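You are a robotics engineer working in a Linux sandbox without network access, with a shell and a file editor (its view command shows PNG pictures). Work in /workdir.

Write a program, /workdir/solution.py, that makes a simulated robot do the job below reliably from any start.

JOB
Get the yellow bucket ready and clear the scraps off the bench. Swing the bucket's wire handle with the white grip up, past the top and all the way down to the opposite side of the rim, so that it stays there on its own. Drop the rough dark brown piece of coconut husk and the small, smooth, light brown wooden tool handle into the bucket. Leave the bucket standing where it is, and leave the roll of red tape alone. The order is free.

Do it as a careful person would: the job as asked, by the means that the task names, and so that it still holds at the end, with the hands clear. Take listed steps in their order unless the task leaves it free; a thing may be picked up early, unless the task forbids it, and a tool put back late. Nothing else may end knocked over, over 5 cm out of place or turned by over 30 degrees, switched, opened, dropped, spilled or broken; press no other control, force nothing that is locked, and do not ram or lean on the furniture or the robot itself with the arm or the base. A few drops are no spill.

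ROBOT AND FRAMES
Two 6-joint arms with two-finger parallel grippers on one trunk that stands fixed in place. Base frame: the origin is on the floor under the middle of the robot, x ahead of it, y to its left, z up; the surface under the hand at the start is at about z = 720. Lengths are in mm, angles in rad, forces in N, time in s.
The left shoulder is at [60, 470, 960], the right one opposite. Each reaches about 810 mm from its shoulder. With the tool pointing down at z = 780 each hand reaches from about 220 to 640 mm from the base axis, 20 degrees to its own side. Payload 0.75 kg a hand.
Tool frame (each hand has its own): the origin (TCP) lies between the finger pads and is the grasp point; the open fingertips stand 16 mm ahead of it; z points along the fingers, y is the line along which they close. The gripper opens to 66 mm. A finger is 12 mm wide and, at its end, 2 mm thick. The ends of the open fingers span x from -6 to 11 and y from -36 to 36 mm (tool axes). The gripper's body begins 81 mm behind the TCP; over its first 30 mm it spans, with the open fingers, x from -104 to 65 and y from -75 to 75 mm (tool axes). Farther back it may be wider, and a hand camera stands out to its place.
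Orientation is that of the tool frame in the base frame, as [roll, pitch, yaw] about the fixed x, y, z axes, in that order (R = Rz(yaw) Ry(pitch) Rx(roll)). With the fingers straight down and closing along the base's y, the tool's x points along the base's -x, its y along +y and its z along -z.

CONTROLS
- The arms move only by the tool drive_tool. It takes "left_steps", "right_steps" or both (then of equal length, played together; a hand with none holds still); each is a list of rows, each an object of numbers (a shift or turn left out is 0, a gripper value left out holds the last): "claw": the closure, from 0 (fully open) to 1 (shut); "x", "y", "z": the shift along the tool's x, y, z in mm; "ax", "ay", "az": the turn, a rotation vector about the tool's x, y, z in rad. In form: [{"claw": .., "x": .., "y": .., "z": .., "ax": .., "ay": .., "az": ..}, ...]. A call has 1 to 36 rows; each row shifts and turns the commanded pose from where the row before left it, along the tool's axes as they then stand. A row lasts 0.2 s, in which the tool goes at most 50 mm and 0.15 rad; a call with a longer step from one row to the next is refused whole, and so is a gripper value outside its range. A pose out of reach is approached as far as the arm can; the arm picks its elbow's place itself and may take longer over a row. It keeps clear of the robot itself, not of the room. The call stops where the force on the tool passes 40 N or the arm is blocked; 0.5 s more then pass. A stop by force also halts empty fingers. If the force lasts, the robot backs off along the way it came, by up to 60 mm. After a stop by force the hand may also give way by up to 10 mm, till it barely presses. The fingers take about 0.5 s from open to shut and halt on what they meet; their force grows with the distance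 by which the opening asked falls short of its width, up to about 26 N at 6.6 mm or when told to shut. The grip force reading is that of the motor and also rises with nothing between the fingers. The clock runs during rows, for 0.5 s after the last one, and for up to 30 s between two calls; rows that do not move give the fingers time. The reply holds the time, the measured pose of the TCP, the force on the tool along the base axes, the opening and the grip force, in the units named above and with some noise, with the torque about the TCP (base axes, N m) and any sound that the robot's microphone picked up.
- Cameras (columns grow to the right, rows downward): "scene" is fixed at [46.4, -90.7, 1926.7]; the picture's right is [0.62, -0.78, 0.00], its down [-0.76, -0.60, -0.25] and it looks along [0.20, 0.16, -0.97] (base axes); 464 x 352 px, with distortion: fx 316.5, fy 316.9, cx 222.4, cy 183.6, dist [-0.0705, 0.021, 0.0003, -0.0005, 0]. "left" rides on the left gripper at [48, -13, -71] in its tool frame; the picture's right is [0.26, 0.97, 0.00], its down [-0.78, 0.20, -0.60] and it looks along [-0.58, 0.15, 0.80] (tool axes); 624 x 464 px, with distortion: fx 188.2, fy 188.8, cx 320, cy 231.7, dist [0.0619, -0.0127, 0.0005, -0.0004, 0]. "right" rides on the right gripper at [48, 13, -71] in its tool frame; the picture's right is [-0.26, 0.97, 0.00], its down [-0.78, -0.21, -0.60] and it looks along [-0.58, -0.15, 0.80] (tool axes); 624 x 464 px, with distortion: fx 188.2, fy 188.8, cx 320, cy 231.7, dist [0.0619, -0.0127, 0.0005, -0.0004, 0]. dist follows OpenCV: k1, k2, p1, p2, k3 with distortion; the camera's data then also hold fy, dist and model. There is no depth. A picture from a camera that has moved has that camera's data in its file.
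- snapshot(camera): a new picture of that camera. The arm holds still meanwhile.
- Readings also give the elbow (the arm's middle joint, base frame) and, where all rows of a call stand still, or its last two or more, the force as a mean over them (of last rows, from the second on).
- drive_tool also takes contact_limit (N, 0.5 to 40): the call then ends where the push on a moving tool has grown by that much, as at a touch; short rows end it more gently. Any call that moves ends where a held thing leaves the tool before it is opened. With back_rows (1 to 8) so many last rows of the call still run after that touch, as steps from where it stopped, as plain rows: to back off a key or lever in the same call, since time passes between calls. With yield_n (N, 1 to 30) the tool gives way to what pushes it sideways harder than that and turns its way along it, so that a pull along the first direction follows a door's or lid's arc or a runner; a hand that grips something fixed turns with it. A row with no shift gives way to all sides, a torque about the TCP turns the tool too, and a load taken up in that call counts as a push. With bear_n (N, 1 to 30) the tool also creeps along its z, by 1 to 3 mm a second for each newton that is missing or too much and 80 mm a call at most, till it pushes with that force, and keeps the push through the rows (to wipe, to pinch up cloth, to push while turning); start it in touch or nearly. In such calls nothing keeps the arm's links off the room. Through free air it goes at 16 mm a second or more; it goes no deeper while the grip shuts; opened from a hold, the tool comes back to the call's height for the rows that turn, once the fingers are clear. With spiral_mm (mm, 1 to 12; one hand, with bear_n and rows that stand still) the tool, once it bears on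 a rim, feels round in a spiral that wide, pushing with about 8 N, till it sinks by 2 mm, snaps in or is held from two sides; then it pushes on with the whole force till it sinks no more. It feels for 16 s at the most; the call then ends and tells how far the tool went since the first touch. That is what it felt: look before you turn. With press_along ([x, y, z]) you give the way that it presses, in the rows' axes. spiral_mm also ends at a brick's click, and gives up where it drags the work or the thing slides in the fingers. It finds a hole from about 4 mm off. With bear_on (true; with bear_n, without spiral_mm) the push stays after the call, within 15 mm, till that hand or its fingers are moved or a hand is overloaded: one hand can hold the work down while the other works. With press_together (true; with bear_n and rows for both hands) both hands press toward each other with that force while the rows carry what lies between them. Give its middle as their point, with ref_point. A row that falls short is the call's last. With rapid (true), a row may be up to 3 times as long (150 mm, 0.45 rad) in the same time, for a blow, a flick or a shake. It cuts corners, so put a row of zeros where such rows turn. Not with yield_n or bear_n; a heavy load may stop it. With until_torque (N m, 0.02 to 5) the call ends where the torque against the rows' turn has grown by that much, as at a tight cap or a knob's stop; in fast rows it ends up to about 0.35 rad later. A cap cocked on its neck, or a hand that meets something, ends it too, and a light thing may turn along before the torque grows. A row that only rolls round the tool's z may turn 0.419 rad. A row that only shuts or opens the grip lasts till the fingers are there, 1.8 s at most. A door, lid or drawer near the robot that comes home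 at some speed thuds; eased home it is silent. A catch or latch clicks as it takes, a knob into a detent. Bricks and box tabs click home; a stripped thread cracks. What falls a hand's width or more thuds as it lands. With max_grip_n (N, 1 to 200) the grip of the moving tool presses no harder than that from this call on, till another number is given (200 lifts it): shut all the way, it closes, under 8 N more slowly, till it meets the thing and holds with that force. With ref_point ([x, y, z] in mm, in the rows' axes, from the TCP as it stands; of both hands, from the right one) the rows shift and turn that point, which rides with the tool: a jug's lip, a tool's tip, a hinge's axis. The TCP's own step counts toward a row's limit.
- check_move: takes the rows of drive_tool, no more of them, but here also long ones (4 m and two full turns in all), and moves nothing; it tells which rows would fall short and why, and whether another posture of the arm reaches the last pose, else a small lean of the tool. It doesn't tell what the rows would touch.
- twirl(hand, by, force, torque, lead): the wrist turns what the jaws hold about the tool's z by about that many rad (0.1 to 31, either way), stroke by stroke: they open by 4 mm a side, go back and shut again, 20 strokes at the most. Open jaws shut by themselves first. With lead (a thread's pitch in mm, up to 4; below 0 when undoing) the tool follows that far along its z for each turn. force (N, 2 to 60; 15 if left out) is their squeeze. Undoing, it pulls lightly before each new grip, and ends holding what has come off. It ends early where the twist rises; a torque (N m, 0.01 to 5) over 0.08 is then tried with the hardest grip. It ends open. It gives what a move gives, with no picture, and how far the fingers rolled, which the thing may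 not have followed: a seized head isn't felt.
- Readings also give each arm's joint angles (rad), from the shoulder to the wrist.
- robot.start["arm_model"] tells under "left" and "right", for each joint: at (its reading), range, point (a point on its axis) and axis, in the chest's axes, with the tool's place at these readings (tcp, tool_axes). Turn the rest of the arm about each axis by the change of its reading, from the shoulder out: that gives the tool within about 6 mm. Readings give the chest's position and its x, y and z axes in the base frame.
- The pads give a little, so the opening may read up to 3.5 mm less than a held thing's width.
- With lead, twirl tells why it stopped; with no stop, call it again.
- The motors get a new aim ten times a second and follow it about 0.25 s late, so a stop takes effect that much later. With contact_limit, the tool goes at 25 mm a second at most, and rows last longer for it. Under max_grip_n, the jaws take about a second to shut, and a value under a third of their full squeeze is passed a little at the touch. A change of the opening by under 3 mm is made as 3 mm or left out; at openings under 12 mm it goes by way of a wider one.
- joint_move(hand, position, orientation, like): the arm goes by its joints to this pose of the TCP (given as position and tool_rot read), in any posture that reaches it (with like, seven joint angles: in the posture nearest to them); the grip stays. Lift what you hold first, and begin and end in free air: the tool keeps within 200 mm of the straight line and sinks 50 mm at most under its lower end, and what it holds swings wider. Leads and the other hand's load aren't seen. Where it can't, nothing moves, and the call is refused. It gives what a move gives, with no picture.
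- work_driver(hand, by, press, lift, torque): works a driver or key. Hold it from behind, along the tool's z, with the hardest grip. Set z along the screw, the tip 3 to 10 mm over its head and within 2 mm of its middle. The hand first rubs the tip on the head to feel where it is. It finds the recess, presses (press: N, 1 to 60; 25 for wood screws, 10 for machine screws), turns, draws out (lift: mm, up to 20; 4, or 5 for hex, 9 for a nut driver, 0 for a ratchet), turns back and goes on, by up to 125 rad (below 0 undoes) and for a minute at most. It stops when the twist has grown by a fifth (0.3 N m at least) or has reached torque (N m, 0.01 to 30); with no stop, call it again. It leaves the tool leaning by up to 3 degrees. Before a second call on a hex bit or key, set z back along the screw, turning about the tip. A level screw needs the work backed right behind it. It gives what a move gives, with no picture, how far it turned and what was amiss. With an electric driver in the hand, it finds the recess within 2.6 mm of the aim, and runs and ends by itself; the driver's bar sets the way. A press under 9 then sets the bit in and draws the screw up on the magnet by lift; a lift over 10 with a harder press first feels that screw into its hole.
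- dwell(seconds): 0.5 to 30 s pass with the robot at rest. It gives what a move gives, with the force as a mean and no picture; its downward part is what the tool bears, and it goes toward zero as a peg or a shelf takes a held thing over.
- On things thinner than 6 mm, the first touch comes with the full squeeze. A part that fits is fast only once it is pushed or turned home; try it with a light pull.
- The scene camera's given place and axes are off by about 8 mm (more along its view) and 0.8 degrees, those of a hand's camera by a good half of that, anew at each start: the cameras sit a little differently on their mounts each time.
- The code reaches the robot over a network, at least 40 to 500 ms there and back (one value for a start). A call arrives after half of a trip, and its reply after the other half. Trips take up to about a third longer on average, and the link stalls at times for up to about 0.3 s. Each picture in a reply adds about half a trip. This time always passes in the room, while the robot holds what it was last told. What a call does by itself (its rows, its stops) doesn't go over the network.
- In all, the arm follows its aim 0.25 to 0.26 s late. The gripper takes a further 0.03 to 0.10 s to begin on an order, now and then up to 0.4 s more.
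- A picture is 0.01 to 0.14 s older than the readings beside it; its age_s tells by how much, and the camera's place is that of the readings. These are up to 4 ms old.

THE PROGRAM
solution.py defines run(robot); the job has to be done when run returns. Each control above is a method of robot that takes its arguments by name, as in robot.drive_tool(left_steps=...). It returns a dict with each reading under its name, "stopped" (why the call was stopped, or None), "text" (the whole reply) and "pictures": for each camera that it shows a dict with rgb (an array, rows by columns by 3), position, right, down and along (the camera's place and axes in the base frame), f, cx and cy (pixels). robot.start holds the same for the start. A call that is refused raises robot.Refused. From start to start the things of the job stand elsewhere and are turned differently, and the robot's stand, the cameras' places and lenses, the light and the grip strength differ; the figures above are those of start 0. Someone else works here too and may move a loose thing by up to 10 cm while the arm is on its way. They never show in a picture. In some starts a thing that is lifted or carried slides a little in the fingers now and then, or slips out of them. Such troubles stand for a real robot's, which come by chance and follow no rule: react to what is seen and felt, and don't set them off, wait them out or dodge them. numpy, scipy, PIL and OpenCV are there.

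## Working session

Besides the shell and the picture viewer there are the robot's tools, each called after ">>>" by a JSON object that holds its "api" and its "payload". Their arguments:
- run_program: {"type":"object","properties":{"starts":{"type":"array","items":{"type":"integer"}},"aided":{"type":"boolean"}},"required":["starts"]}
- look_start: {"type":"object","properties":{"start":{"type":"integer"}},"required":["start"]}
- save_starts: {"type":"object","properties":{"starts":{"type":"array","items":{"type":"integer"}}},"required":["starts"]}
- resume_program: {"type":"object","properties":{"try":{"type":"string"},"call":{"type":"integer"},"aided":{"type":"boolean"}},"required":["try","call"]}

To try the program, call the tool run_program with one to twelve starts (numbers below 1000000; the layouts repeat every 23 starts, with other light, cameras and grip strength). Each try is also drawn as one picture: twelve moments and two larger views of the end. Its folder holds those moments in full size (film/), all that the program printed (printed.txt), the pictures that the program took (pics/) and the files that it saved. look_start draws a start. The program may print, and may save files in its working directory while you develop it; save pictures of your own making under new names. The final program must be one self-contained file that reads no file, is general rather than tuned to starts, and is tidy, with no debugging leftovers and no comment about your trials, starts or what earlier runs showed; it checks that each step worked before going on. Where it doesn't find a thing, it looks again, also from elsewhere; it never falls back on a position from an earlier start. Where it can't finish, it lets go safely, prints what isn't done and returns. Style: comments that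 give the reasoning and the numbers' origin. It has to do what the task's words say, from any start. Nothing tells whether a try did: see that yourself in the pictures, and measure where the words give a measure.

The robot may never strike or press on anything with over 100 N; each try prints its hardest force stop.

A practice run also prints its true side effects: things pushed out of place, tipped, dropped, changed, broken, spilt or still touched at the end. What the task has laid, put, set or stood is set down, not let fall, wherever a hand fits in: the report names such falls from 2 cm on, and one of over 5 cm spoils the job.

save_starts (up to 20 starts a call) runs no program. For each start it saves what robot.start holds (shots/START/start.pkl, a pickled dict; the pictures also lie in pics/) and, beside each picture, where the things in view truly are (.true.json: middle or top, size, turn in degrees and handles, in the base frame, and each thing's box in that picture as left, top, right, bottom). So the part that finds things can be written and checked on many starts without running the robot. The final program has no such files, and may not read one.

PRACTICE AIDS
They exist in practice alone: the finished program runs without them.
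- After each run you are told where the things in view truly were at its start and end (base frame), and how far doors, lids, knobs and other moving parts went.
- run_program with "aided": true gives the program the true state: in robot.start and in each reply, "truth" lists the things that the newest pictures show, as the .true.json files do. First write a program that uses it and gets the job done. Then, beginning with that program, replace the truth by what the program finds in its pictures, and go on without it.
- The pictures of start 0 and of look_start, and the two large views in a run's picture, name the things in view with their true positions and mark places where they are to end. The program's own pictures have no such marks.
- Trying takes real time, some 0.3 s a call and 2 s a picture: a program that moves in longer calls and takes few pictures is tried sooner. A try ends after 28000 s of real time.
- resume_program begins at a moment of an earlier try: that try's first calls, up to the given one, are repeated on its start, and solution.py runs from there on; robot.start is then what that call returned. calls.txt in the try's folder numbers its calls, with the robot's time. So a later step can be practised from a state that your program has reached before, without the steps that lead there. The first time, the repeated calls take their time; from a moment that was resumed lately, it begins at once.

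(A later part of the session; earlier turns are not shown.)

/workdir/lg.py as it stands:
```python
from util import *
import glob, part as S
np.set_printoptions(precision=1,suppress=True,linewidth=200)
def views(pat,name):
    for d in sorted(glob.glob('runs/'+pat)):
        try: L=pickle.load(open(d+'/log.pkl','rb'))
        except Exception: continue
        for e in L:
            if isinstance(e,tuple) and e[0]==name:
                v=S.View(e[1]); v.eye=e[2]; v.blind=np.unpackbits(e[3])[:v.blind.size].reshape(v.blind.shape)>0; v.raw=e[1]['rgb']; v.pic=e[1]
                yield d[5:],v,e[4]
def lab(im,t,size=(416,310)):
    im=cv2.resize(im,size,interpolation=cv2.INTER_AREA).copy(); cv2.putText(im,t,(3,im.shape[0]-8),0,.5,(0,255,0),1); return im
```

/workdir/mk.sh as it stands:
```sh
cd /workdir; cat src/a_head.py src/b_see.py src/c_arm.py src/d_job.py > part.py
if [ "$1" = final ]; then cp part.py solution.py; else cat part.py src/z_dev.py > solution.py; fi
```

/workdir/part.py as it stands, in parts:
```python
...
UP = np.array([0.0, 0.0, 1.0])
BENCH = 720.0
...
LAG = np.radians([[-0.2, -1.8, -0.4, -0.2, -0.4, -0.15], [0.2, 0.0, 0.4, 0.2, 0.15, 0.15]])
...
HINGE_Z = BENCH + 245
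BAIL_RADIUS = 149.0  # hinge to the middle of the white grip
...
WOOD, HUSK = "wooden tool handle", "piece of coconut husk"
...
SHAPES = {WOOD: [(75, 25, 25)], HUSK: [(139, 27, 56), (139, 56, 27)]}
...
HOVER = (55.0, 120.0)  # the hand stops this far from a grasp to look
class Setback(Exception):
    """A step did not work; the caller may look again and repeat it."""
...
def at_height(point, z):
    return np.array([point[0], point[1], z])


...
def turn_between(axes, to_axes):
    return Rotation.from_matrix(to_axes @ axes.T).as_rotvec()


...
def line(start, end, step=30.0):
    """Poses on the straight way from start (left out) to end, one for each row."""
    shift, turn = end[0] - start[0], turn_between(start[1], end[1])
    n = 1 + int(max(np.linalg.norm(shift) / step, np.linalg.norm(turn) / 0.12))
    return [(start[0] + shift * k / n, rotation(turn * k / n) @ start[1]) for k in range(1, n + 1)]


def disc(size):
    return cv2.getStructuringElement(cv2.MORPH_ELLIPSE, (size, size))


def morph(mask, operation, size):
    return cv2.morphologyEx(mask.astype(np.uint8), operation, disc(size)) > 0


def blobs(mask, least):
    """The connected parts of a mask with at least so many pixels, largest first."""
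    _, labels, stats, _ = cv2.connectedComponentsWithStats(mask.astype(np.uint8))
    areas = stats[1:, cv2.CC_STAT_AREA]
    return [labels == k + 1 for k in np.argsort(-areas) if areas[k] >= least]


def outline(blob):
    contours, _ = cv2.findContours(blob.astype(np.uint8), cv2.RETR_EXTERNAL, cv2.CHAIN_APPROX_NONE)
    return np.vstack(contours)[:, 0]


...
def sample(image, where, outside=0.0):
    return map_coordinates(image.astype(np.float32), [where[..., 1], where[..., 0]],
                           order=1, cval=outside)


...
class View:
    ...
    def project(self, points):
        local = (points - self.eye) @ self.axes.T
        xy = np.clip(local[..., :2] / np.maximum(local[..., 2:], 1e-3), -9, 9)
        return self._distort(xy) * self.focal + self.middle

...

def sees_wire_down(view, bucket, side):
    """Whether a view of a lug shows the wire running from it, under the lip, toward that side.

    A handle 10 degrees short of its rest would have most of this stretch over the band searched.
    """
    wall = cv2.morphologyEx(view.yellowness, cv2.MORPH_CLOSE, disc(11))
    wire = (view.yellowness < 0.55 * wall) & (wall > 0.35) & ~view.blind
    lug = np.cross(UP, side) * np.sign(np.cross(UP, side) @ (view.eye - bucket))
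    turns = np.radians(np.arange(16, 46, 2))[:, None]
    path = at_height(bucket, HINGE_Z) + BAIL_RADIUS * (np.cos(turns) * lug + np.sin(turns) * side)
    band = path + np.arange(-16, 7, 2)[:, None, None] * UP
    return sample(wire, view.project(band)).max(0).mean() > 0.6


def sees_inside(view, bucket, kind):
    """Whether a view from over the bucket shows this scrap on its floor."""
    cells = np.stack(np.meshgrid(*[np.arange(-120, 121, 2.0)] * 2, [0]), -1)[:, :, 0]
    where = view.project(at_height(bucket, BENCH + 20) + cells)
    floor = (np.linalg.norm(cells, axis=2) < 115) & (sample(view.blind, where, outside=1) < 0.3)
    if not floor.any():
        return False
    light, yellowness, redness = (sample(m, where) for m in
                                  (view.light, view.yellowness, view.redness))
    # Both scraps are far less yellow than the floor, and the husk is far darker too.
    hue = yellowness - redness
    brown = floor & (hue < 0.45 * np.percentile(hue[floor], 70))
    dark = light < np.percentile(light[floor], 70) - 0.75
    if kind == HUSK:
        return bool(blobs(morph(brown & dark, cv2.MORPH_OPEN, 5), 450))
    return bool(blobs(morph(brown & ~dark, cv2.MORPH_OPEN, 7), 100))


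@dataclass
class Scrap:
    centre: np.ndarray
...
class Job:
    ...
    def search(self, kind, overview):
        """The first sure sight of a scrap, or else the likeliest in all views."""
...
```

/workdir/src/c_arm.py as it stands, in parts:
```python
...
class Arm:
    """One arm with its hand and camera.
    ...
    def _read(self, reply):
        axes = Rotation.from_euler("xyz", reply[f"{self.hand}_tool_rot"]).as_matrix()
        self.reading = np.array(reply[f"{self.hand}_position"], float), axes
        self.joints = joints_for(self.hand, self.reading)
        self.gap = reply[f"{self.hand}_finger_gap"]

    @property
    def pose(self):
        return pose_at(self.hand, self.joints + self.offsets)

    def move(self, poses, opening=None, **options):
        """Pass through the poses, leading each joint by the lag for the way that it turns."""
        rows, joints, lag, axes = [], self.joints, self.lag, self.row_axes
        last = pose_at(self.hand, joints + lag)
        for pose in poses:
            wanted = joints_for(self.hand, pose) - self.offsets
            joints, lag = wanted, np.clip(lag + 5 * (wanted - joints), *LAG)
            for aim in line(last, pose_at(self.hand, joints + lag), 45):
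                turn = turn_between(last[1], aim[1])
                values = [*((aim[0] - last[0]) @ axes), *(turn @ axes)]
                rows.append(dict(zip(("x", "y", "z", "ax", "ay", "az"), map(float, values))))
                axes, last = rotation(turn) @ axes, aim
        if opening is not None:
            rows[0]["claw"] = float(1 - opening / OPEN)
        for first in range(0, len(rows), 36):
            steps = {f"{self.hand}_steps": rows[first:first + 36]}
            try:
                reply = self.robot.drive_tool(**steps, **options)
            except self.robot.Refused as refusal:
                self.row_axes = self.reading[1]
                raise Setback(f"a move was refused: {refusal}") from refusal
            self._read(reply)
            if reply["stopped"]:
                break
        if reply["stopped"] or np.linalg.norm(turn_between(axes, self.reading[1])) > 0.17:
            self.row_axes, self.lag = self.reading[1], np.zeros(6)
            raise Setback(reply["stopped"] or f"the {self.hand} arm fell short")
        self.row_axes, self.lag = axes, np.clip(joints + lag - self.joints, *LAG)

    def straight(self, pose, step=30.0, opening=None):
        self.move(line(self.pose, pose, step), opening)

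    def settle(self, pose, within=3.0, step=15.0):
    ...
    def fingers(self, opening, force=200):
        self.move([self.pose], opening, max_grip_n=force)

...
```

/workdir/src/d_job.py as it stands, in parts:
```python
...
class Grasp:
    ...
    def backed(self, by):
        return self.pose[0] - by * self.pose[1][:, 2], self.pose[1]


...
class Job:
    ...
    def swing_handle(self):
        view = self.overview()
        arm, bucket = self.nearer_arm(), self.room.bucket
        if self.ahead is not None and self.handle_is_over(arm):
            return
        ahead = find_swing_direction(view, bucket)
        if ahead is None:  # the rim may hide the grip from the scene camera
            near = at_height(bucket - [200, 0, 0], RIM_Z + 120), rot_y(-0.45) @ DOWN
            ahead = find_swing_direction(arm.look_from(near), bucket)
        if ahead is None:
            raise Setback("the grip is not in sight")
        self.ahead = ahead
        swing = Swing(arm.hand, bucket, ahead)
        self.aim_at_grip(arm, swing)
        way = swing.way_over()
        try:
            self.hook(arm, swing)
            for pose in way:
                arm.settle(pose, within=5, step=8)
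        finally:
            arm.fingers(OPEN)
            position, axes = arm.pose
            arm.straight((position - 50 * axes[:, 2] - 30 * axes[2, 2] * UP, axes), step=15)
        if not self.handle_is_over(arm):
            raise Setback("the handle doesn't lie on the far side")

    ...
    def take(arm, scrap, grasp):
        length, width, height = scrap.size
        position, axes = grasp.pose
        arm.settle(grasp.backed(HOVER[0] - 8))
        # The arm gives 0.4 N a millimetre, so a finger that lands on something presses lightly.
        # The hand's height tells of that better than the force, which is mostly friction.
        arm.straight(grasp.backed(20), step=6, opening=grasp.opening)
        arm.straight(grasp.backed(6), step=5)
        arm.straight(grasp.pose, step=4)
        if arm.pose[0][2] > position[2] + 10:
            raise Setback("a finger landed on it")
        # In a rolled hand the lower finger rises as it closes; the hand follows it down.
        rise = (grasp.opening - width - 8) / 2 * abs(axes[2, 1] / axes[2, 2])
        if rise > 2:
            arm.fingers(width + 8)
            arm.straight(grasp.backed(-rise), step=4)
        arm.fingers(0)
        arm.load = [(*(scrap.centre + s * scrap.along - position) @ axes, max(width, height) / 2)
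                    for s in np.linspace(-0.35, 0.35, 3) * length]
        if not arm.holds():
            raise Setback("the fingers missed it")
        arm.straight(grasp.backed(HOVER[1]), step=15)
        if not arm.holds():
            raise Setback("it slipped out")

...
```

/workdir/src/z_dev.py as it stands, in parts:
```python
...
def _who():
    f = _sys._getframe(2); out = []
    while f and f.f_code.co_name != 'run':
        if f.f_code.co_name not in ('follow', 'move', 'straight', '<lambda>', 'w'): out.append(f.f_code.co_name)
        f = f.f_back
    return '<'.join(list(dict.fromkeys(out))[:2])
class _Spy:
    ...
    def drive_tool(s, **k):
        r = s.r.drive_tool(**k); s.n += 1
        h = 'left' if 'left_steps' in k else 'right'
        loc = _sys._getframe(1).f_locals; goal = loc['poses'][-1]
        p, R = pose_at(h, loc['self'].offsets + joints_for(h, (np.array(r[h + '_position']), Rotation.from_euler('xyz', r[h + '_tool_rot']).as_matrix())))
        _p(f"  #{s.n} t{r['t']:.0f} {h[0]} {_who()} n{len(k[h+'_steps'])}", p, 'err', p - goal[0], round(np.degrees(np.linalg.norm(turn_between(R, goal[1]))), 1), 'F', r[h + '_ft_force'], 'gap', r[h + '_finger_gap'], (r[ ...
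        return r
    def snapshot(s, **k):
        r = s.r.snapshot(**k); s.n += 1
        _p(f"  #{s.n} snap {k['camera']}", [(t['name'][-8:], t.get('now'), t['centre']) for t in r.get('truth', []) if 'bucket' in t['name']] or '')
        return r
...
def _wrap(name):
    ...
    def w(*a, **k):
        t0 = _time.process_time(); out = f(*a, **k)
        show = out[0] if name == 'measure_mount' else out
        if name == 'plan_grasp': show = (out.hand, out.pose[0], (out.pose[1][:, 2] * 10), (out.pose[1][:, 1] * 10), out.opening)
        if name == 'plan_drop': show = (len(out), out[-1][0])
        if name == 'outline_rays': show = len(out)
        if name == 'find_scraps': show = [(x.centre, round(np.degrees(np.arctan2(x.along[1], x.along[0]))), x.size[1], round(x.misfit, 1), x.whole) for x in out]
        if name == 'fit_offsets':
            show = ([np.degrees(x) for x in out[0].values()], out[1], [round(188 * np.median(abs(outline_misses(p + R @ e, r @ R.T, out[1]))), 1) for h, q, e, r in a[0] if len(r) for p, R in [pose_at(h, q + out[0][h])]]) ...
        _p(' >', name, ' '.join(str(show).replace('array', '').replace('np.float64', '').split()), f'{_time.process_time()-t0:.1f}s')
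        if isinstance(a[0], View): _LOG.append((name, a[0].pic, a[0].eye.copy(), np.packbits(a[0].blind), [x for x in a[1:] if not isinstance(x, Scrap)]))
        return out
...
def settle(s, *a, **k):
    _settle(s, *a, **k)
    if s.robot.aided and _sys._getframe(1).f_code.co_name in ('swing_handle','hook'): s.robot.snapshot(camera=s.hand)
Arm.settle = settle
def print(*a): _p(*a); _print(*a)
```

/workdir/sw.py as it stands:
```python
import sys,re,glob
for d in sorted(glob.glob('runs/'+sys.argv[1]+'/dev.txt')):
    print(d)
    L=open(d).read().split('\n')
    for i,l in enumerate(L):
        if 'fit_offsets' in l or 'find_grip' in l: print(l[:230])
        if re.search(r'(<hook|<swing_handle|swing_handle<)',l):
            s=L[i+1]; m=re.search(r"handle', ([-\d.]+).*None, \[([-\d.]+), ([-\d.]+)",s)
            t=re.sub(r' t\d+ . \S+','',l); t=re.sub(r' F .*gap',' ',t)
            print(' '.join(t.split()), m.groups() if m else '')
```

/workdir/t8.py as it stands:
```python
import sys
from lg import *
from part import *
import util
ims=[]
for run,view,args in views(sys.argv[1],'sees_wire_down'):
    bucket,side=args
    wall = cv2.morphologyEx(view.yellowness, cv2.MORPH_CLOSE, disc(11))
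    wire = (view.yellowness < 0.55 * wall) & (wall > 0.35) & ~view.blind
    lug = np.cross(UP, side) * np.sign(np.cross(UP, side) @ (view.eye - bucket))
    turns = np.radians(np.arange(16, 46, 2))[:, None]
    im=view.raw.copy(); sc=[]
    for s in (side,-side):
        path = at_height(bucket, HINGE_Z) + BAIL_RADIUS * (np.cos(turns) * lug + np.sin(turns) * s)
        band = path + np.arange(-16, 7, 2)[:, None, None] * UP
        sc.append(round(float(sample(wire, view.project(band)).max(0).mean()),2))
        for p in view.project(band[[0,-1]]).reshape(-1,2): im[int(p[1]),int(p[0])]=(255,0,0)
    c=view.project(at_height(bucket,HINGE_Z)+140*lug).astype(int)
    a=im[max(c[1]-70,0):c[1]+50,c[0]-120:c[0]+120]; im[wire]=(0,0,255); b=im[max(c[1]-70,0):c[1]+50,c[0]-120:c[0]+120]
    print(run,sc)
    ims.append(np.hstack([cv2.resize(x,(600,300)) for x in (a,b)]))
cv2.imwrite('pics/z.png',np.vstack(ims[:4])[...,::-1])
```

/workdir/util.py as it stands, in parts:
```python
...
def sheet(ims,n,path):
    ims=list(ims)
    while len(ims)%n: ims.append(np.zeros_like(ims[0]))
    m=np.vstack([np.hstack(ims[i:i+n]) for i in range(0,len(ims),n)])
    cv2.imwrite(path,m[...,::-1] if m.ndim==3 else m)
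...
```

View /workdir/pics/z.png

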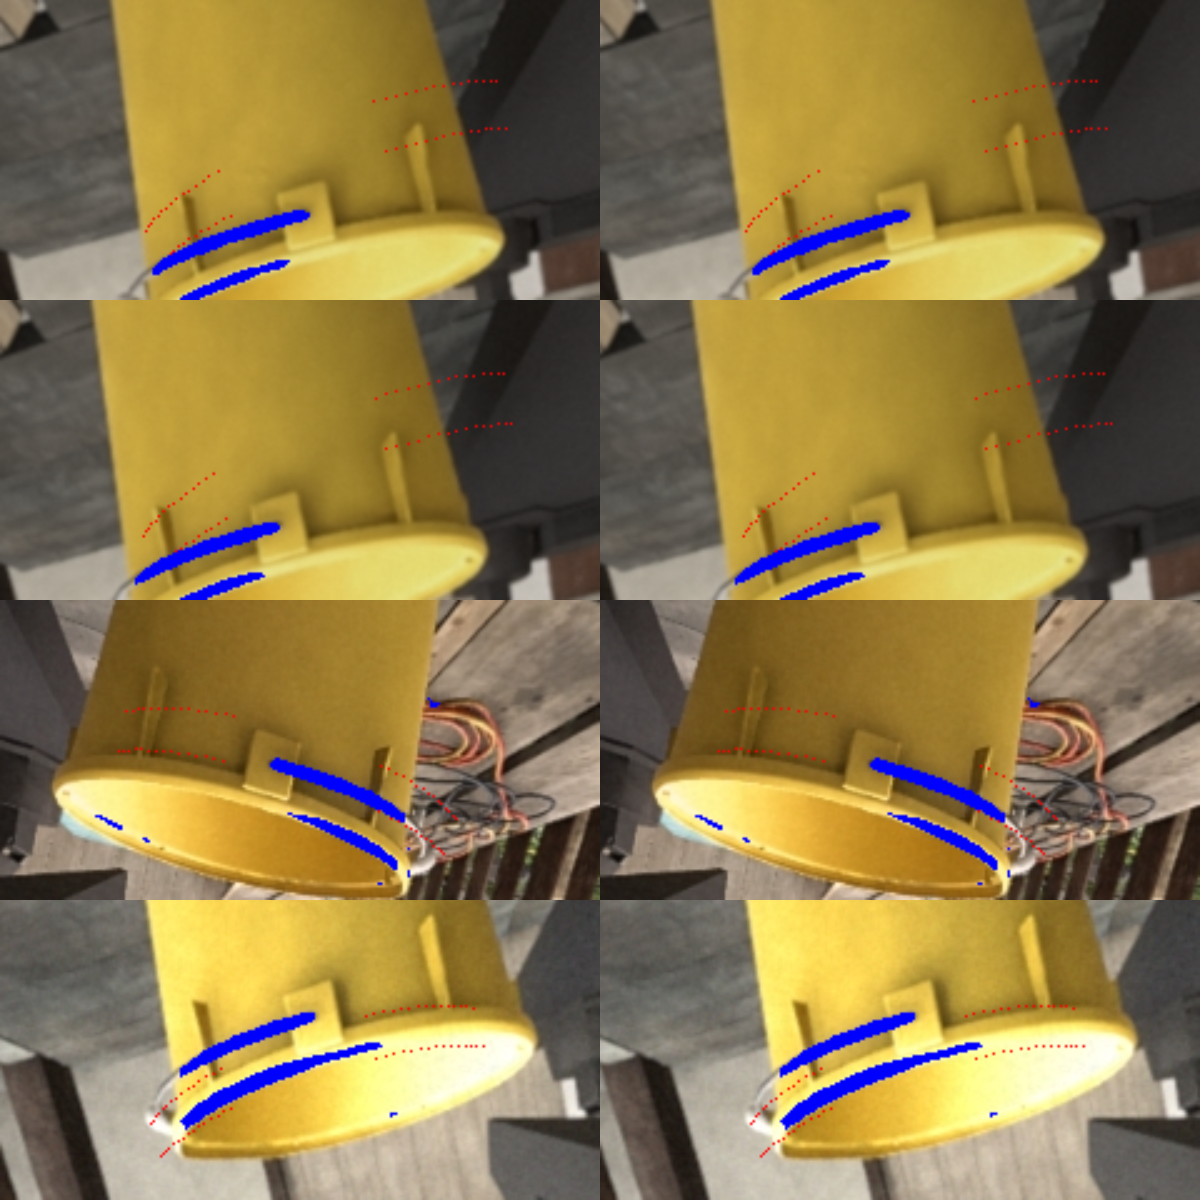

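```bash
cd /workdir && python - <<'E'
import re
def rep(f,a,b):
    s=open(f).read(); assert s.count(a)==1,(f,a,s.count(a)); open(f,'w').write(s.replace(a,b))
rep('src/z_dev.py',"a[0].eye.copy(),","(a[0].eye.copy(), a[0].axes.copy()),")
rep('lg.py',"v.eye=e[2];","v.eye,v.axes=e[2] if isinstance(e[2],tuple) else (e[2],v.axes);")
rep('src/d_job.py',"""            for pose in way:
                arm.settle(pose, within=5, step=8)
""","""            for pose in way:  # no corrections: a step back would push the bucket
                arm.straight(pose, step=8)
""")
s=open('src/d_job.py').read()
a=s.index("        arm.settle(grasp.backed(HOVER[0] - 8))"); b=s.index("        arm.fingers(0)\n        arm.load")
s=s[:a]+'''        arm.settle(grasp.backed(HOVER[0] - 4), within=4)
        # The joints' friction reads as a force, so a touch can be told only once the hand sinks.
        arm.straight(grasp.backed(HOVER[0] - 12), step=4, opening=grasp.opening)
        arm.straight(grasp.backed(9), step=4, contact_limit=16)
        # In a rolled hand the lower finger rises as it closes; the hand follows it down.
        opening = min(grasp.opening, width + 12)
        arm.fingers(opening)
        arm.feel_forward(12 + (grasp.opening - opening) / 2 * abs(axes[2, 1] / axes[2, 2]))
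'''+s[b:]
open('src/d_job.py','w').write(s)
rep('src/c_arm.py','''    def straight(self, pose, step=30.0, opening=None):
        self.move(line(self.pose, pose, step), opening)
''','''    def straight(self, pose, step=30.0, **options):
        self.move(line(self.pose, pose, step), **options)

    def feel_forward(self, most):
        """Go on along the fingers until they touch, then take the weight off them.

        The arm is as stiff as 3 N a millimetre, and fingers that close under a load jam.
        """
        free = self.push
        for _ in range(round(most / 2)):
            self._drive([{"z": 2.0}])
            if self.push > free + 4:
                self._drive([{"z": -(self.push - free) / 3}])
                return
''')
s=open('src/c_arm.py').read()
a=s.index("        for first in range(0, len(rows), 36):"); b=s.index("    def straight(")
s=s[:a]+'''        for first in range(0, len(rows), 36):
            self._drive(rows[first:first + 36], **options)
        if np.linalg.norm(turn_between(axes, self.reading[1])) > 0.17:
            self._halt(f"the {self.hand} arm fell short")
        self.row_axes, self.lag = axes, np.clip(joints + lag - self.joints, *LAG)

'''+s[b:]
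s=s.replace('''        self.gap = reply[f"{self.hand}_finger_gap"]
''','''        self.gap = reply[f"{self.hand}_finger_gap"]
        self.push = float(-axes[:, 2] @ reply[f"{self.hand}_ft_force"])

    def _drive(self, rows, **options):
        try:
            reply = self.robot.drive_tool(**{f"{self.hand}_steps": rows}, **options)
        except self.robot.Refused as refusal:
            self._halt(f"a move was refused: {refusal}")
        self._read(reply)
        if reply["stopped"]:
            self._halt(reply["stopped"])

    def _halt(self, why):
        self.row_axes, self.lag = self.reading[1], np.zeros(6)  # a stop resets the command
        raise Setback(why)
''')
open('src/c_arm.py','w').write(s)
s=open('src/z_dev.py').read()
s=s.replace("""loc = _sys._getframe(1).f_locals; goal = loc['poses'][-1]""","""loc = _sys._getframe(2).f_locals; goal = loc['poses'][-1] if 'poses' in loc else loc['self'].pose""").replace("('follow',","('_drive',")
s=s.replace("""Arm.settle = settle
""","""Arm.settle = settle
_straight = Arm.straight
def straight(s, *a, **k):
    _straight(s, *a, **k)
    if s.robot.aided and _sys._getframe(1).f_code.co_name in ('swing_handle',): s.robot.snapshot(camera=s.hand)
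Arm.straight = straight
""")
open('src/z_dev.py','w').write(s)
E
sed -i 's/(<hook|<swing_handle|swing_handle<)/(<hook|<swing_handle|swing_handle<|Setback)/' sw.py; sh mk.sh; python -c "import solution"
```

```text
(no output)
```

>>> {"api": "run_program", "payload": {"starts": [15,6,2,21,11,12], "aided": true}}

```text
start 15: the program ran to its end; ended at 284 s after 195 calls; force stops 0; side effects: none; picture: runs/013_start15/film.png
truly, at the start (base frame, mm): bucket handle middle [260.0, -38.0, 958.0], turned to 93.0 degrees (shut 93.0, open -93.0); piece of coconut husk middle [252.0, -281.0, 748.0], turned -86.0 degrees; bucket middle [392.0, -38.0, 852.0], turned -90.0 degrees; loose wooden handle middle [343.0, 145.0, 732.0], turned -90.0 degrees
truly, at the end (base frame, mm): bucket handle middle [520.0, -39.0, 958.0], turned to -93.0 degrees (shut 93.0, open -93.0); piece of coconut husk middle [373.0, -52.0, 752.0], turned 36.0 degrees; bucket middle [387.0, -38.0, 852.0], turned -90.0 degrees; loose wooden handle middle [368.0, 32.0, 736.0], turned -134.0 degrees; insulating tape middle [272.0, -438.0, 729.0], turned -90.0 degrees
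truly, parts that move: bucket handle turns from 93 (shut) to -93 (open) degrees: 93 at the start, -93 to 93 on the way, -93 at the end
All done.

start 6: the program ran to its end; ended at 290 s after 199 calls; force stops 0; side effects: none; picture: runs/013_start6/film.png
truly, at the start (base frame, mm): bucket handle middle [260.0, 12.0, 958.0], turned to 93.0 degrees (shut 93.0, open -93.0); piece of coconut husk middle [414.0, -198.0, 748.0], turned 41.0 degrees; bucket middle [393.0, 12.0, 852.0], turned -90.0 degrees; loose wooden handle middle [343.0, 195.0, 732.0], turned -90.0 degrees
truly, at the end (base frame, mm): bucket handle middle [523.0, 13.0, 958.0], turned to -93.0 degrees (shut 93.0, open -93.0); piece of coconut husk middle [390.0, -15.0, 737.0], turned 42.0 degrees; bucket middle [390.0, 13.0, 852.0], turned -90.0 degrees; loose wooden handle middle [439.0, -30.0, 743.0], turned -28.0 degrees; insulating tape middle [272.0, -388.0, 729.0], turned -90.0 degrees
truly, parts that move: bucket handle turns from 93 (shut) to -93 (open) degrees: 93 at the start, -93 to 93 on the way, -93 at the end; tape drawer slides from 0 (shut) to 260 (open) mm: 0 at the start, 0 to 0 on the way, 0 at the end; tool drawer slides from 0 (shut) to 260 (open) mm: 0 at the start, 0 to 0 on the way, 0 at the end
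All done.

start 2: the program ran to its end; ended at 296 s after 199 calls; force stops 0; side effects: none; picture: runs/013_start2/film.png
truly, at the start (base frame, mm): bucket handle middle [260.0, 12.0, 958.0], turned to 93.0 degrees (shut 93.0, open -93.0); piece of coconut husk middle [408.0, -339.0, 748.0], turned 99.0 degrees; bucket middle [392.0, 13.0, 852.0], turned -90.0 degrees; loose wooden handle middle [342.0, 195.0, 732.0], turned -90.0 degrees; insulating tape middle [272.0, -387.0, 729.0], turned -90.0 degrees
truly, at the end (base frame, mm): bucket handle middle [523.0, 15.0, 958.0], turned to -93.0 degrees (shut 93.0, open -93.0); piece of coconut husk middle [373.0, 44.0, 737.0], turned -149.0 degrees; bucket middle [390.0, 13.0, 852.0], turned -89.0 degrees; loose wooden handle middle [394.0, -71.0, 736.0], turned 4.0 degrees; insulating tape middle [272.0, -387.0, 729.0], turned -90.0 degrees
truly, parts that move: bucket handle turns from 93 (shut) to -93 (open) degrees: 93 at the start, -93 to 93 on the way, -93 at the end
All done.

start 21: the program ran to its end; ended at 276 s after 218 calls; force stops 0; side effects: none; picture: runs/013_start21/film.png
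truly, at the start (base frame, mm): bucket handle middle [260.0, -38.0, 958.0], turned to 93.0 degrees (shut 93.0, open -93.0); piece of coconut husk middle [459.0, -247.0, 748.0], turned 2.0 degrees; bucket middle [392.0, -38.0, 852.0], turned -90.0 degrees; loose wooden handle middle [343.0, 145.0, 732.0], turned -90.0 degrees
truly, at the end (base frame, mm): bucket handle middle [524.0, -37.0, 958.0], turned to -93.0 degrees (shut 93.0, open -93.0); piece of coconut husk middle [385.0, -56.0, 752.0], turned 25.0 degrees; bucket middle [391.0, -38.0, 852.0], turned -90.0 degrees; loose wooden handle middle [358.0, -10.0, 736.0], turned -27.0 degrees; insulating tape middle [272.0, -438.0, 729.0], turned -90.0 degrees
truly, parts that move: bucket handle turns from 93 (shut) to -93 (open) degrees: 93 at the start, -93 to 93 on the way, -93 at the end; tape drawer slides from 0 (shut) to 260 (open) mm: 0 at the start, 0 to 0 on the way, 0 at the end
All done.

start 11: the program ran to its end; ended at 217 s after 162 calls; force stops 0; side effects: none; picture: runs/013_start11/film.png
truly, at the start (base frame, mm): bucket handle middle [260.0, 12.0, 958.0], turned to 93.0 degrees (shut 93.0, open -93.0); piece of coconut husk middle [358.0, -301.0, 748.0], turned -97.0 degrees; bucket middle [392.0, 13.0, 852.0], turned -90.0 degrees; loose wooden handle middle [342.0, 195.0, 732.0], turned -90.0 degrees; insulating tape middle [272.0, -387.0, 729.0], turned -90.0 degrees
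truly, at the end (base frame, mm): bucket handle middle [522.0, 14.0, 958.0], turned to -93.0 degrees (shut 93.0, open -93.0); piece of coconut husk middle [420.0, 15.0, 737.0], turned -95.0 degrees; bucket middle [389.0, 13.0, 852.0], turned -90.0 degrees; loose wooden handle middle [362.0, -50.0, 736.0], turned -52.0 degrees; insulating tape middle [272.0, -387.0, 729.0], turned -90.0 degrees
truly, parts that move: bucket handle turns from 93 (shut) to -93 (open) degrees: 93 at the start, -93 to 93 on the way, -93 at the end
All done.

start 12: the program ran to its end; ended at 214 s after 169 calls; force stops 0; side effects: none; picture: runs/013_start12/film.png
truly, at the start (base frame, mm): bucket handle middle [260.0, -38.0, 958.0], turned to 93.0 degrees (shut 93.0, open -93.0); piece of coconut husk middle [293.0, -282.0, 748.0], turned 21.0 degrees; bucket middle [392.0, -38.0, 852.0], turned -90.0 degrees; loose wooden handle middle [343.0, 145.0, 732.0], turned -90.0 degrees
truly, at the end (base frame, mm): bucket handle middle [521.0, -40.0, 958.0], turned to -93.0 degrees (shut 93.0, open -93.0); piece of coconut husk middle [368.0, -2.0, 737.0], turned 14.0 degrees; bucket middle [388.0, -38.0, 852.0], turned -91.0 degrees; loose wooden handle middle [433.0, -98.0, 736.0], turned -162.0 degrees; insulating tape middle [272.0, -438.0, 729.0], turned -90.0 degrees
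truly, parts that move: bucket handle turns from 93 (shut) to -93 (open) degrees: 93 at the start, -93 to 93 on the way, -93 at the end; tool drawer slides from 0 (shut) to 260 (open) mm: 0 at the start, 0 to 0 on the way, 0 at the end
All done.
```

```bash
cd /workdir && cat > sw2.py <<'E'
import sys,re,glob
for d in sorted(glob.glob('runs/'+sys.argv[1]+'/dev.txt')):
    L=open(d).read().split('\n'); out=[]
    for i,l in enumerate(L):
        if re.search(r'(<hook|<swing_handle|swing_handle<)',l):
            m=re.search(r"handle', ([-\d.]+).*None, \[([-\d.]+), ([-\d.]+)",L[i+1])
            if m: out.append(f"{90-float(m[1]):.0f}/{float(m[2])%100:.0f}")
    print(d[5:-8],' '.join(out))
E
python sw2.py '013*'; grep -h "feel_f\|take<\|<take" runs/013_start{6,12}/dev.txt | cut -c1-130 | sed 's/err.*F/F/'; python t8.py '013*'; grep -c . runs/013*/dev.txt; grep -h sees_ins runs/013*/dev.txt | tr '\n' ' '
```

```text
013_start11 -3/92 -3/92 6/93 15/92 25/92 33/92 42/92 52/92 60/92 68/92 77/92 84/92 91/92 98/92 112/92 120/92 130/91 139/91 149/89 183/89 183/89
013_start12 -3/92 -3/92 5/93 16/93 25/93 36/93 44/93 53/90 60/90 68/90 77/90 85/90 91/90 98/90 113/90 120/90 129/90 139/90 150/89 183/88 183/88
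013_start15 -3/92 -3/92 5/93 16/90 26/90 36/90 45/90 54/88 63/88 70/88 79/88 87/88 94/88 109/88 116/88 123/88 131/88 143/87 183/87 183/87 183/87
013_start2 -3/92 -3/92 5/93 16/93 25/93 36/93 43/93 51/92 59/92 67/92 76/92 84/92 90/92 94/92 113/92 121/92 130/92 141/90 183/90 183/90 183/90
013_start21 -3/92 -3/92 6/93 12/90 26/93 35/93 44/93 54/92 60/92 70/92 78/92 86/92 93/92 101/92 115/92 122/92 132/92 183/92 183/92 183/92 183/92
013_start6 -3/93 -3/93 5/93 16/93 25/93 35/93 43/93 54/91 61/91 70/91 78/91 84/91 90/91 97/91 114/91 122/90 130/90 140/90 183/90 183/90 183/90
  #101 t135 r settle<take n1 [ 415.3 -208.1  805.1] F [-11.7, -6.8, 4.2] gap 65.9  
  #102 t136 r take<clear n2 [ 416.9 -205.   797.6] F [-10.9, -8.1, 5.1] gap 65.9  
  #103 t138 r take<clear n9 [ 418.  -194.1  765.1] F [-9.9, -8.0, 5.4] gap 65.9  
  #104 t139 r fingers<take n1 [ 418.5 -193.9  765.3] F [-10.8, -8.8, 4.8] gap 39.0  
  #105 t140 r feel_forward<take n1 [ 418.4 -194.1  762.6] F [-10.2, -6.9, 5.5] gap 39.0  
  #106 t141 r feel_forward<take n1 [ 418.3 -193.1  760.8] F [-10.2, -8.6, 5.5] gap 39.0  
  #107 t142 r feel_forward<take n1 [ 419.2 -192.5  759.3] F [-11.5, -7.3, 6.3] gap 39.0  
  #108 t143 r feel_forward<take n1 [ 419.9 -191.8  758. ] F [-9.7, -7.8, 5.8] gap 39.0  
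  #109 t144 r feel_forward<take n1 [ 419.3 -191.   755.7] F [-10.1, -6.8, 5.5] gap 39.0  
  #110 t145 r feel_forward<take n1 [ 419.  -190.5  754.1] F [-9.1, -6.6, 7.7] gap 39.0  
  #111 t146 r feel_forward<take n1 [ 419.1 -190.1  751.9] F [-8.5, -7.3, 6.0] gap 39.0  
  #112 t147 r fingers<take n1 [ 420.3 -188.4  751.9] F [-3.6, -3.4, 4.5] gap 23.0  
  #113 t149 r take<clear n9 [ 413.1 -226.7  870.3] F [1.0, 2.3, -7.8] gap 23.0  
  #139 t192 l settle<take n1 [339.4 218.5 780.9] F [-8.1, 5.9, 6.5] gap 65.9  
  #140 t193 l take<clear n2 [339.2 214.3 773.7] F [-6.8, 5.9, 6.6] gap 65.9  
  #141 t195 l take<clear n9 [340.4 201.2 742.8] F [-6.8, 5.8, 7.5] gap 65.9  
  #142 t196 l fingers<take n1 [340.7 200.9 742.4] F [-9.2, 3.4, 6.7] gap 37.1  
  #143 t197 l feel_forward<take n1 [340.8 200.4 740.5] F [-8.3, 6.6, 7.6] gap 37.1  
  #144 t198 l feel_forward<take n1 [341.2 200.  739.9] F [-6.9, 9.5, 11.6] gap 36.7  
  #145 t199 l feel_forward<take n1 [341.2 200.  739.9] F [-6.5, 6.4, 8.1] gap 36.7  
  #146 t200 l fingers<take n1 [341.7 198.7 740.3] F [-3.3, 3.7, 5.6] gap 23.0  
  #147 t202 l take<clear n8 [338.2 246.  846. ] F [10.2, -7.1, -7.2] gap 23.0  
  #94 t113 r settle<take n1 [ 308.4 -289.1  805.3] F [-8.6, -6.4, 3.8] gap 65.6  
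  #95 t114 r take<clear n2 [ 310.7 -287.6  798. ] F [-7.3, -5.8, 6.6] gap 65.6  
  #96 t116 r take<clear n9 [ 308.5 -280.2  764.1] F [4.8, 0.8, 5.3] gap 65.6  
  #97 t117 r fingers<take n1 [ 308.2 -280.3  763.7] F [2.4, -0.8, 4.3] gap 38.8  
  #98 t118 r feel_forward<take n1 [ 307.8 -280.2  762.3] F [3.6, 0.8, 6.1] gap 38.8  
  #99 t119 r feel_forward<take n1 [ 307.  -280.9  759.3] F [-1.5, -2.2, 5.4] gap 38.8  
  #100 t119 r feel_forward<take n1 [ 306.8 -279.7  758.8] F [1.5, -0.2, 6.7] gap 38.8  
  #101 t120 r feel_forward<take n1 [ 306.3 -279.   755.7] F [0.6, -1.5, 6.1] gap 38.8  
  #102 t121 r feel_forward<take n1 [ 306.3 -279.1  753.6] F [1.0, -1.1, 6.7] gap 38.8  
  #103 t122 r feel_forward<take n1 [ 305.4 -278.6  751.8] F [1.0, -2.3, 6.4] gap 38.8  
  #104 t122 r feel_forward<take n1 [ 304.7 -278.5  748.7] F [-3.2, -2.7, 6.0] gap 38.8  
  #105 t123 r fingers<take n1 [ 304.6 -278.5  748.6] F [-2.1, -3.2, 8.9] gap 23.5  
  #106 t126 r take<clear n9 [ 312.  -302.4  872.5] F [-1.9, 0.3, -10.7] gap 23.5  
  #140 t170 l settle<take n1 [424.5 144.8 782.8] F [2.8, -0.1, 6.7] gap 66.0  
  #141 t171 l take<clear n3 [423.6 142.2 775. ] F [-9.8, 7.8, 6.9] gap 66.0  
  #142 t174 l take<clear n9 [423.4 128.  744.1] F [-8.6, 6.8, 6.7] gap 66.0  
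  #143 t174 l fingers<take n1 [423.2 127.3 743.8] F [-9.1, 7.6, 6.6] gap 37.1  
  #144 t175 l feel_forward<take n1 [423.  127.5 742.1] F [-9.5, 8.1, 7.2] gap 37.1  
  #145 t176 l feel_forward<take n1 [423.1 126.1 740. ] F [-8.4, 7.0, 7.4] gap 37.1  
  #146 t177 l feel_forward<take n1 [423.1 125.1 738.8] F [-9.4, 8.9, 7.7] gap 37.1  
  #147 t178 l feel_forward<take n1 [423.8 124.6 738.5] F [-11.1, 10.7, 10.9] gap 36.7  
  #148 t178 l feel_forward<take n1 [424.1 124.5 738.5] F [-9.9, 7.8, 7.7] gap 37.1  
  #149 t179 l fingers<take n1 [423.3 123.6 738.8] F [-6.0, 5.2, 6.6] gap 23.1  
  #150 t181 l take<clear n8 [421.1 174.6 838.6] F [12.5, -9.2, -8.1] gap 23.1  
013_start11 [0.67, 0.0]
013_start12 [0.62, 0.0]
013_start15 [0.67, 0.0]
013_start2 [0.67, 0.0]
013_start21 [0.74, 0.0]
013_start6 [0.66, 0.0]
runs/013_start11/dev.txt:208
runs/013_start12/dev.txt:221
runs/013_start15/dev.txt:260
runs/013_start2/dev.txt:275
runs/013_start21/dev.txt:293
runs/013_start6/dev.txt:266
 > sees_inside True 0.0s  > sees_inside True 0.0s  > sees_inside True 0.0s  > sees_inside True 0.0s  > sees_inside False 0.0s  > sees_inside True 0.0s  > sees_inside False 0.0s  > sees_inside True 0.0s  > sees_inside False 0.0s  > sees_inside True 0.0s  > sees_inside True 0.0s  > sees_inside False 0.0s 
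```

View /workdir/pics/z.png

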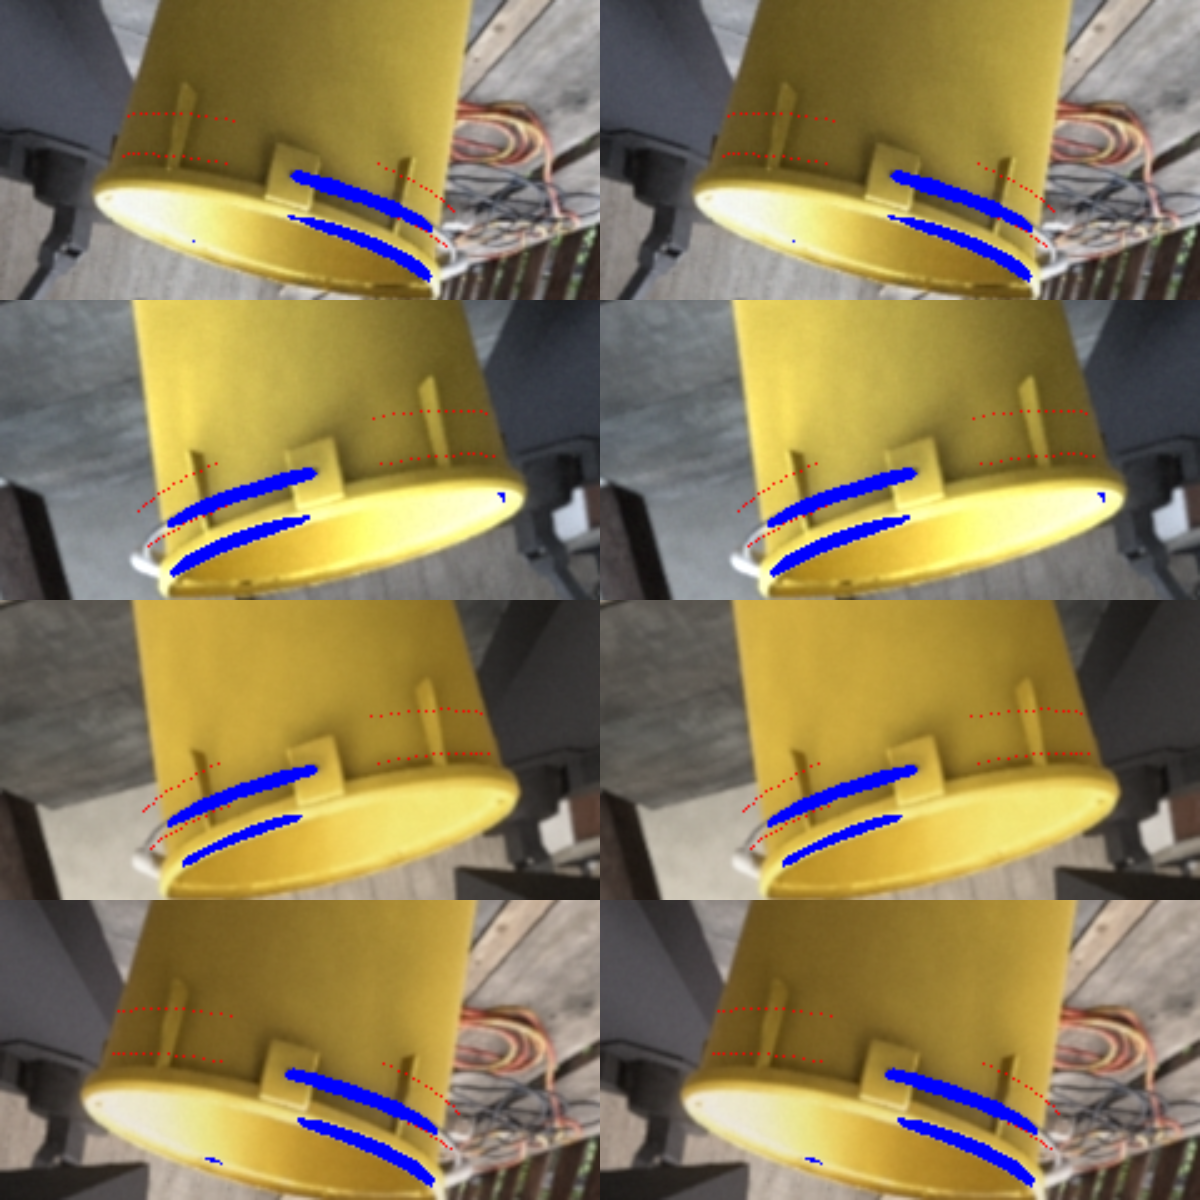

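```bash
cd /workdir && cat > t9.py <<'E'
import sys
from lg import *
from part import *
ims=[]
for run,view,args in views(sys.argv[1],'sees_inside'):
    bucket,kind=args
    cells = np.stack(np.meshgrid(*[np.arange(-120, 121, 2.0)] * 2, [0]), -1)[:, :, 0]
    where = view.project(at_height(bucket, BENCH + 20) + cells).astype(np.float32)
    im=cv2.remap(view.raw,where[...,0],where[...,1],cv2.INTER_LINEAR)
    y=sample(view.yellowness,where); l=sample(view.light,where); r=sample(view.redness,where)
    g=lambda a,lo,hi: np.dstack([np.uint8(np.clip((a-lo)/(hi-lo),0,1)*255)]*3)
    ims.append(np.hstack([lab(im,f'{run[4:]} {kind[:4]} {sees_inside(view,bucket,kind)}',(200,200)),lab(g(y,0,2),'',(200,200))]))
sheet(ims[int(sys.argv[2]):][:18],3,'pics/z.png')
E
python t9.py '013*' 0
cat > t10.py <<'E'
import sys
from lg import *
from part import *
def sc(view,bucket,side):
    wall = cv2.morphologyEx(view.yellowness, cv2.MORPH_CLOSE, disc(11))
    wire = (view.yellowness < 0.55 * wall) & (wall > 0.35) & ~view.blind
    red=np.log(view.rgb[...,0]+6)
    dark=red<cv2.morphologyEx(red,cv2.MORPH_CLOSE,disc(11))-0.1
    lug = np.cross(UP, side) * np.sign(np.cross(UP, side) @ (view.eye - bucket))
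    turns = np.radians(np.arange(10, 30, 1))[:, None]; out=[]
    for w in (wire,wire&dark):
      for dz in (0,14):
        for s in (side,-side):
            path = at_height(bucket, HINGE_Z+dz) + BAIL_RADIUS * (np.cos(turns) * lug + np.sin(turns) * s)
            band = path + np.arange(-16, 7, 2)[:, None, None] * UP
            out.append(round(float(sample(w, view.project(band)).max(0).mean()),2))
    return out
B={}
for run,view,args in views(sys.argv[1],'sees_wire_down'): B[run]=args; print(run,'over',sc(view,*args))
for i,(run,view,args) in enumerate(views(sys.argv[1],'outline_rays')):
    if i%4==2: print(run,'near',sc(view,*B[run]))
E
python t10.py '013*'
```

```text
013_start11 over [1.0, 0.0, 1.0, 0.0, 0.91, 0.0, 0.91, 0.0]
013_start12 over [1.0, 0.0, 1.0, 0.0, 0.83, 0.0, 0.83, 0.0]
013_start15 over [1.0, 0.0, 1.0, 0.0, 0.88, 0.0, 0.88, 0.0]
013_start2 over [1.0, 0.0, 1.0, 0.0, 0.86, 0.0, 0.86, 0.0]
013_start21 over [1.0, 0.0, 1.0, 0.0, 0.95, 0.0, 0.95, 0.0]
013_start6 over [1.0, 0.0, 1.0, 0.0, 0.79, 0.0, 0.79, 0.0]
013_start11 near [1.0, 0.14, 1.0, 0.0, 0.0, 0.14, 0.0, 0.0]
013_start11 near [0.03, 1.0, 1.0, 0.0, 0.0, 0.73, 0.0, 0.0]
013_start12 near [0.0, 1.0, 0.0, 1.0, 0.0, 0.89, 0.0, 0.89]
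013_start12 near [0.0, 1.0, 1.0, 0.87, 0.0, 0.79, 0.0, 0.54]
013_start15 near [0.9, 0.0, 0.18, 0.0, 0.0, 0.0, 0.0, 0.0]
013_start15 near [0.0, 0.0, 0.0, 0.0, 0.0, 0.0, 0.0, 0.0]
013_start2 near [0.0, 0.0, 0.0, 1.0, 0.0, 0.0, 0.0, 0.85]
013_start2 near [1.0, 0.23, 1.0, 0.23, 0.0, 0.0, 0.0, 0.0]
013_start21 near [0.0, 0.33, 0.84, 0.0, 0.0, 0.08, 0.0, 0.0]
013_start21 near [0.0, 1.0, 1.0, 1.0, 0.0, 0.87, 0.0, 0.18]
013_start6 near [0.0, 1.0, 0.98, 0.0, 0.0, 0.83, 0.0, 0.0]
013_start6 near [0.0, 1.0, 1.0, 1.0, 0.0, 0.89, 0.0, 0.89]
```

View /workdir/pics/z.png

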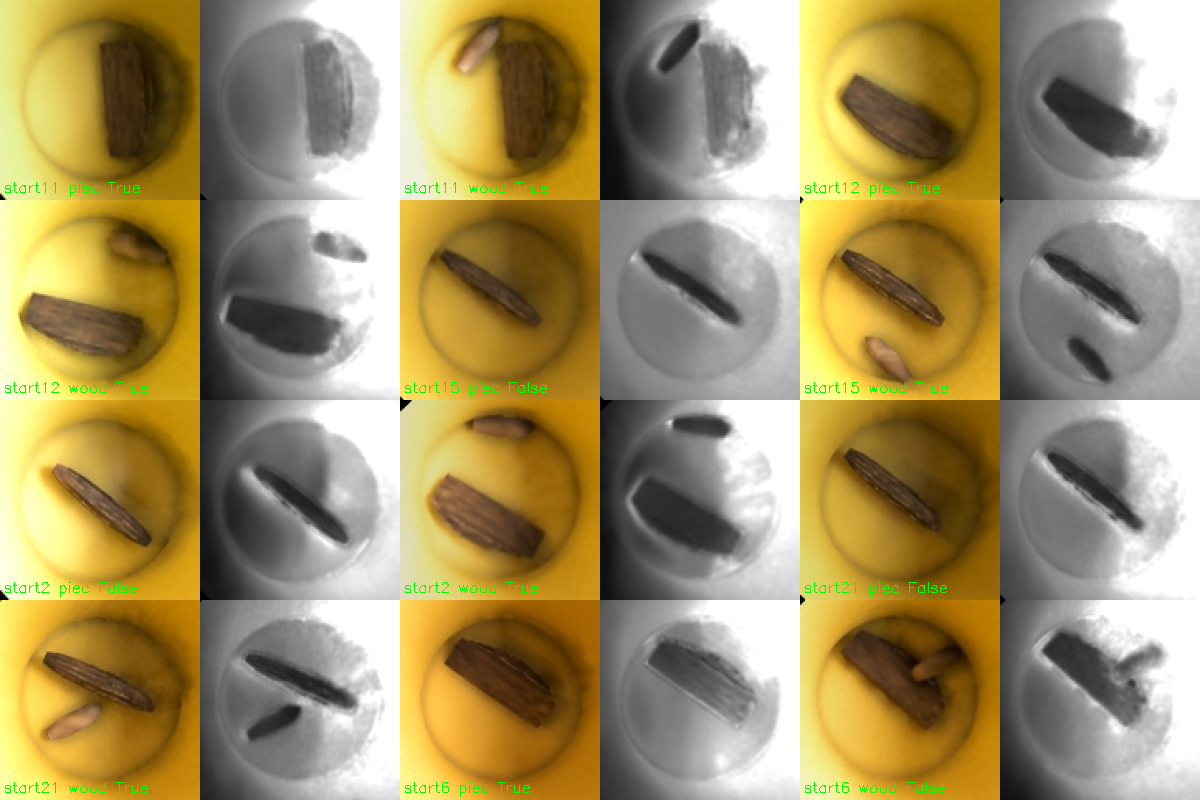

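```bash
cd /workdir && python - <<'E'
def rep(f,a,b):
    s=open(f).read(); assert s.count(a)==1,(f,a,s.count(a)); open(f,'w').write(s.replace(a,b))
s=open('src/b_see.py').read()
a=s.index('def sees_wire_down'); b=s.index('@dataclass\nclass Scrap')
s=s[:a]+'''def sees_wire_down(view, bucket, side):
    """Whether a view of a lug shows the wire running from it, under the lip, toward that side.

    A handle that stayed up by 15 degrees would pass over the band that is searched.
    """
    # The wire is greyer and darker than the wall beside it; a highlight is greyer but lighter.
    red = np.log(view.rgb[..., 0] + 6)
    wall_yellowness, wall_red = (cv2.morphologyEx(m, cv2.MORPH_CLOSE, disc(11))
                                 for m in (view.yellowness, red))
    wire = (view.yellowness < 0.6 * wall_yellowness) & (red < wall_red - 0.06)
    wire &= (wall_yellowness > 0.35) & ~view.blind
    lug = np.cross(UP, side) * np.sign(np.cross(UP, side) @ (view.eye - bucket))
    turns = np.radians(np.arange(10, 30))[:, None]
    path = at_height(bucket, HINGE_Z) + BAIL_RADIUS * (np.cos(turns) * lug + np.sin(turns) * side)
    band = path + np.arange(-16, 7, 2)[:, None, None] * UP
    return sample(wire, view.project(band)).max(0).mean() > 0.5


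def sees_inside(view, bucket, kind):
    """Whether a view from over the bucket shows a brown patch of this scrap's length in it."""
    cells = np.stack(np.meshgrid(*[np.arange(-130, 131, 2.0)] * 2, [0]), -1)[:, :, 0]
    where = view.project(at_height(bucket, BENCH + 20) + cells)
    floor = (np.linalg.norm(cells, axis=2) < 120) & (sample(view.blind, where, outside=1) < 0.3)
    # Shade reddens the floor too, but gradually, so each cell is set against the floor around it.
    redder = cv2.morphologyEx(sample(view.redness, where), cv2.MORPH_TOPHAT, disc(45))
    for blob in blobs(morph(floor & (redder > 0.11), cv2.MORPH_OPEN, 5), 120):
        length = 2 * max(cv2.minAreaRect(outline(blob))[1])
        if 0.72 < length / SHAPES[kind][0][0] < 1.5:
            return True
    return False


'''+s[b:]
open('src/b_see.py','w').write(s)
E
sh mk.sh; cat > t9.py <<'E'
import sys
from lg import *
from part import *
ims=[]
def one(run,view,bucket,kind):
    cells = np.stack(np.meshgrid(*[np.arange(-130, 131, 2.0)] * 2, [0]), -1)[:, :, 0]
    where = view.project(at_height(bucket, BENCH + 20) + cells).astype(np.float32)
    im=cv2.remap(view.raw,where[...,0],where[...,1],cv2.INTER_LINEAR)
    r=cv2.morphologyEx(sample(view.redness, where), cv2.MORPH_TOPHAT, disc(45))
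    l=cv2.morphologyEx(sample(view.light, where), cv2.MORPH_BLACKHAT, disc(45))
    g=lambda a,lo,hi: np.dstack([np.uint8(np.clip((a-lo)/(hi-lo),0,1)*255)]*3)
    ims.append(np.hstack([lab(im,f'{run[9:]} {kind[:1]} {int(sees_inside(view,bucket,WOOD))}{int(sees_inside(view,bucket,HUSK))}',(131,131)),g(r,0,.3),g(l,0,1)]))
B={}
for run,view,args in views(sys.argv[1],'sees_inside'):
    one(run,view,*args); B[run]=args[0]
if len(sys.argv)>3:
  for i,(run,view,args) in enumerate(views(sys.argv[1],'outline_rays')):
    if i%4==3: one(run,view,B[run],'empty')
sheet(ims[int(sys.argv[2]):][:27],3,'pics/z.png')
E
python t9.py '013*' 0 e
```

```text
(no output)
```

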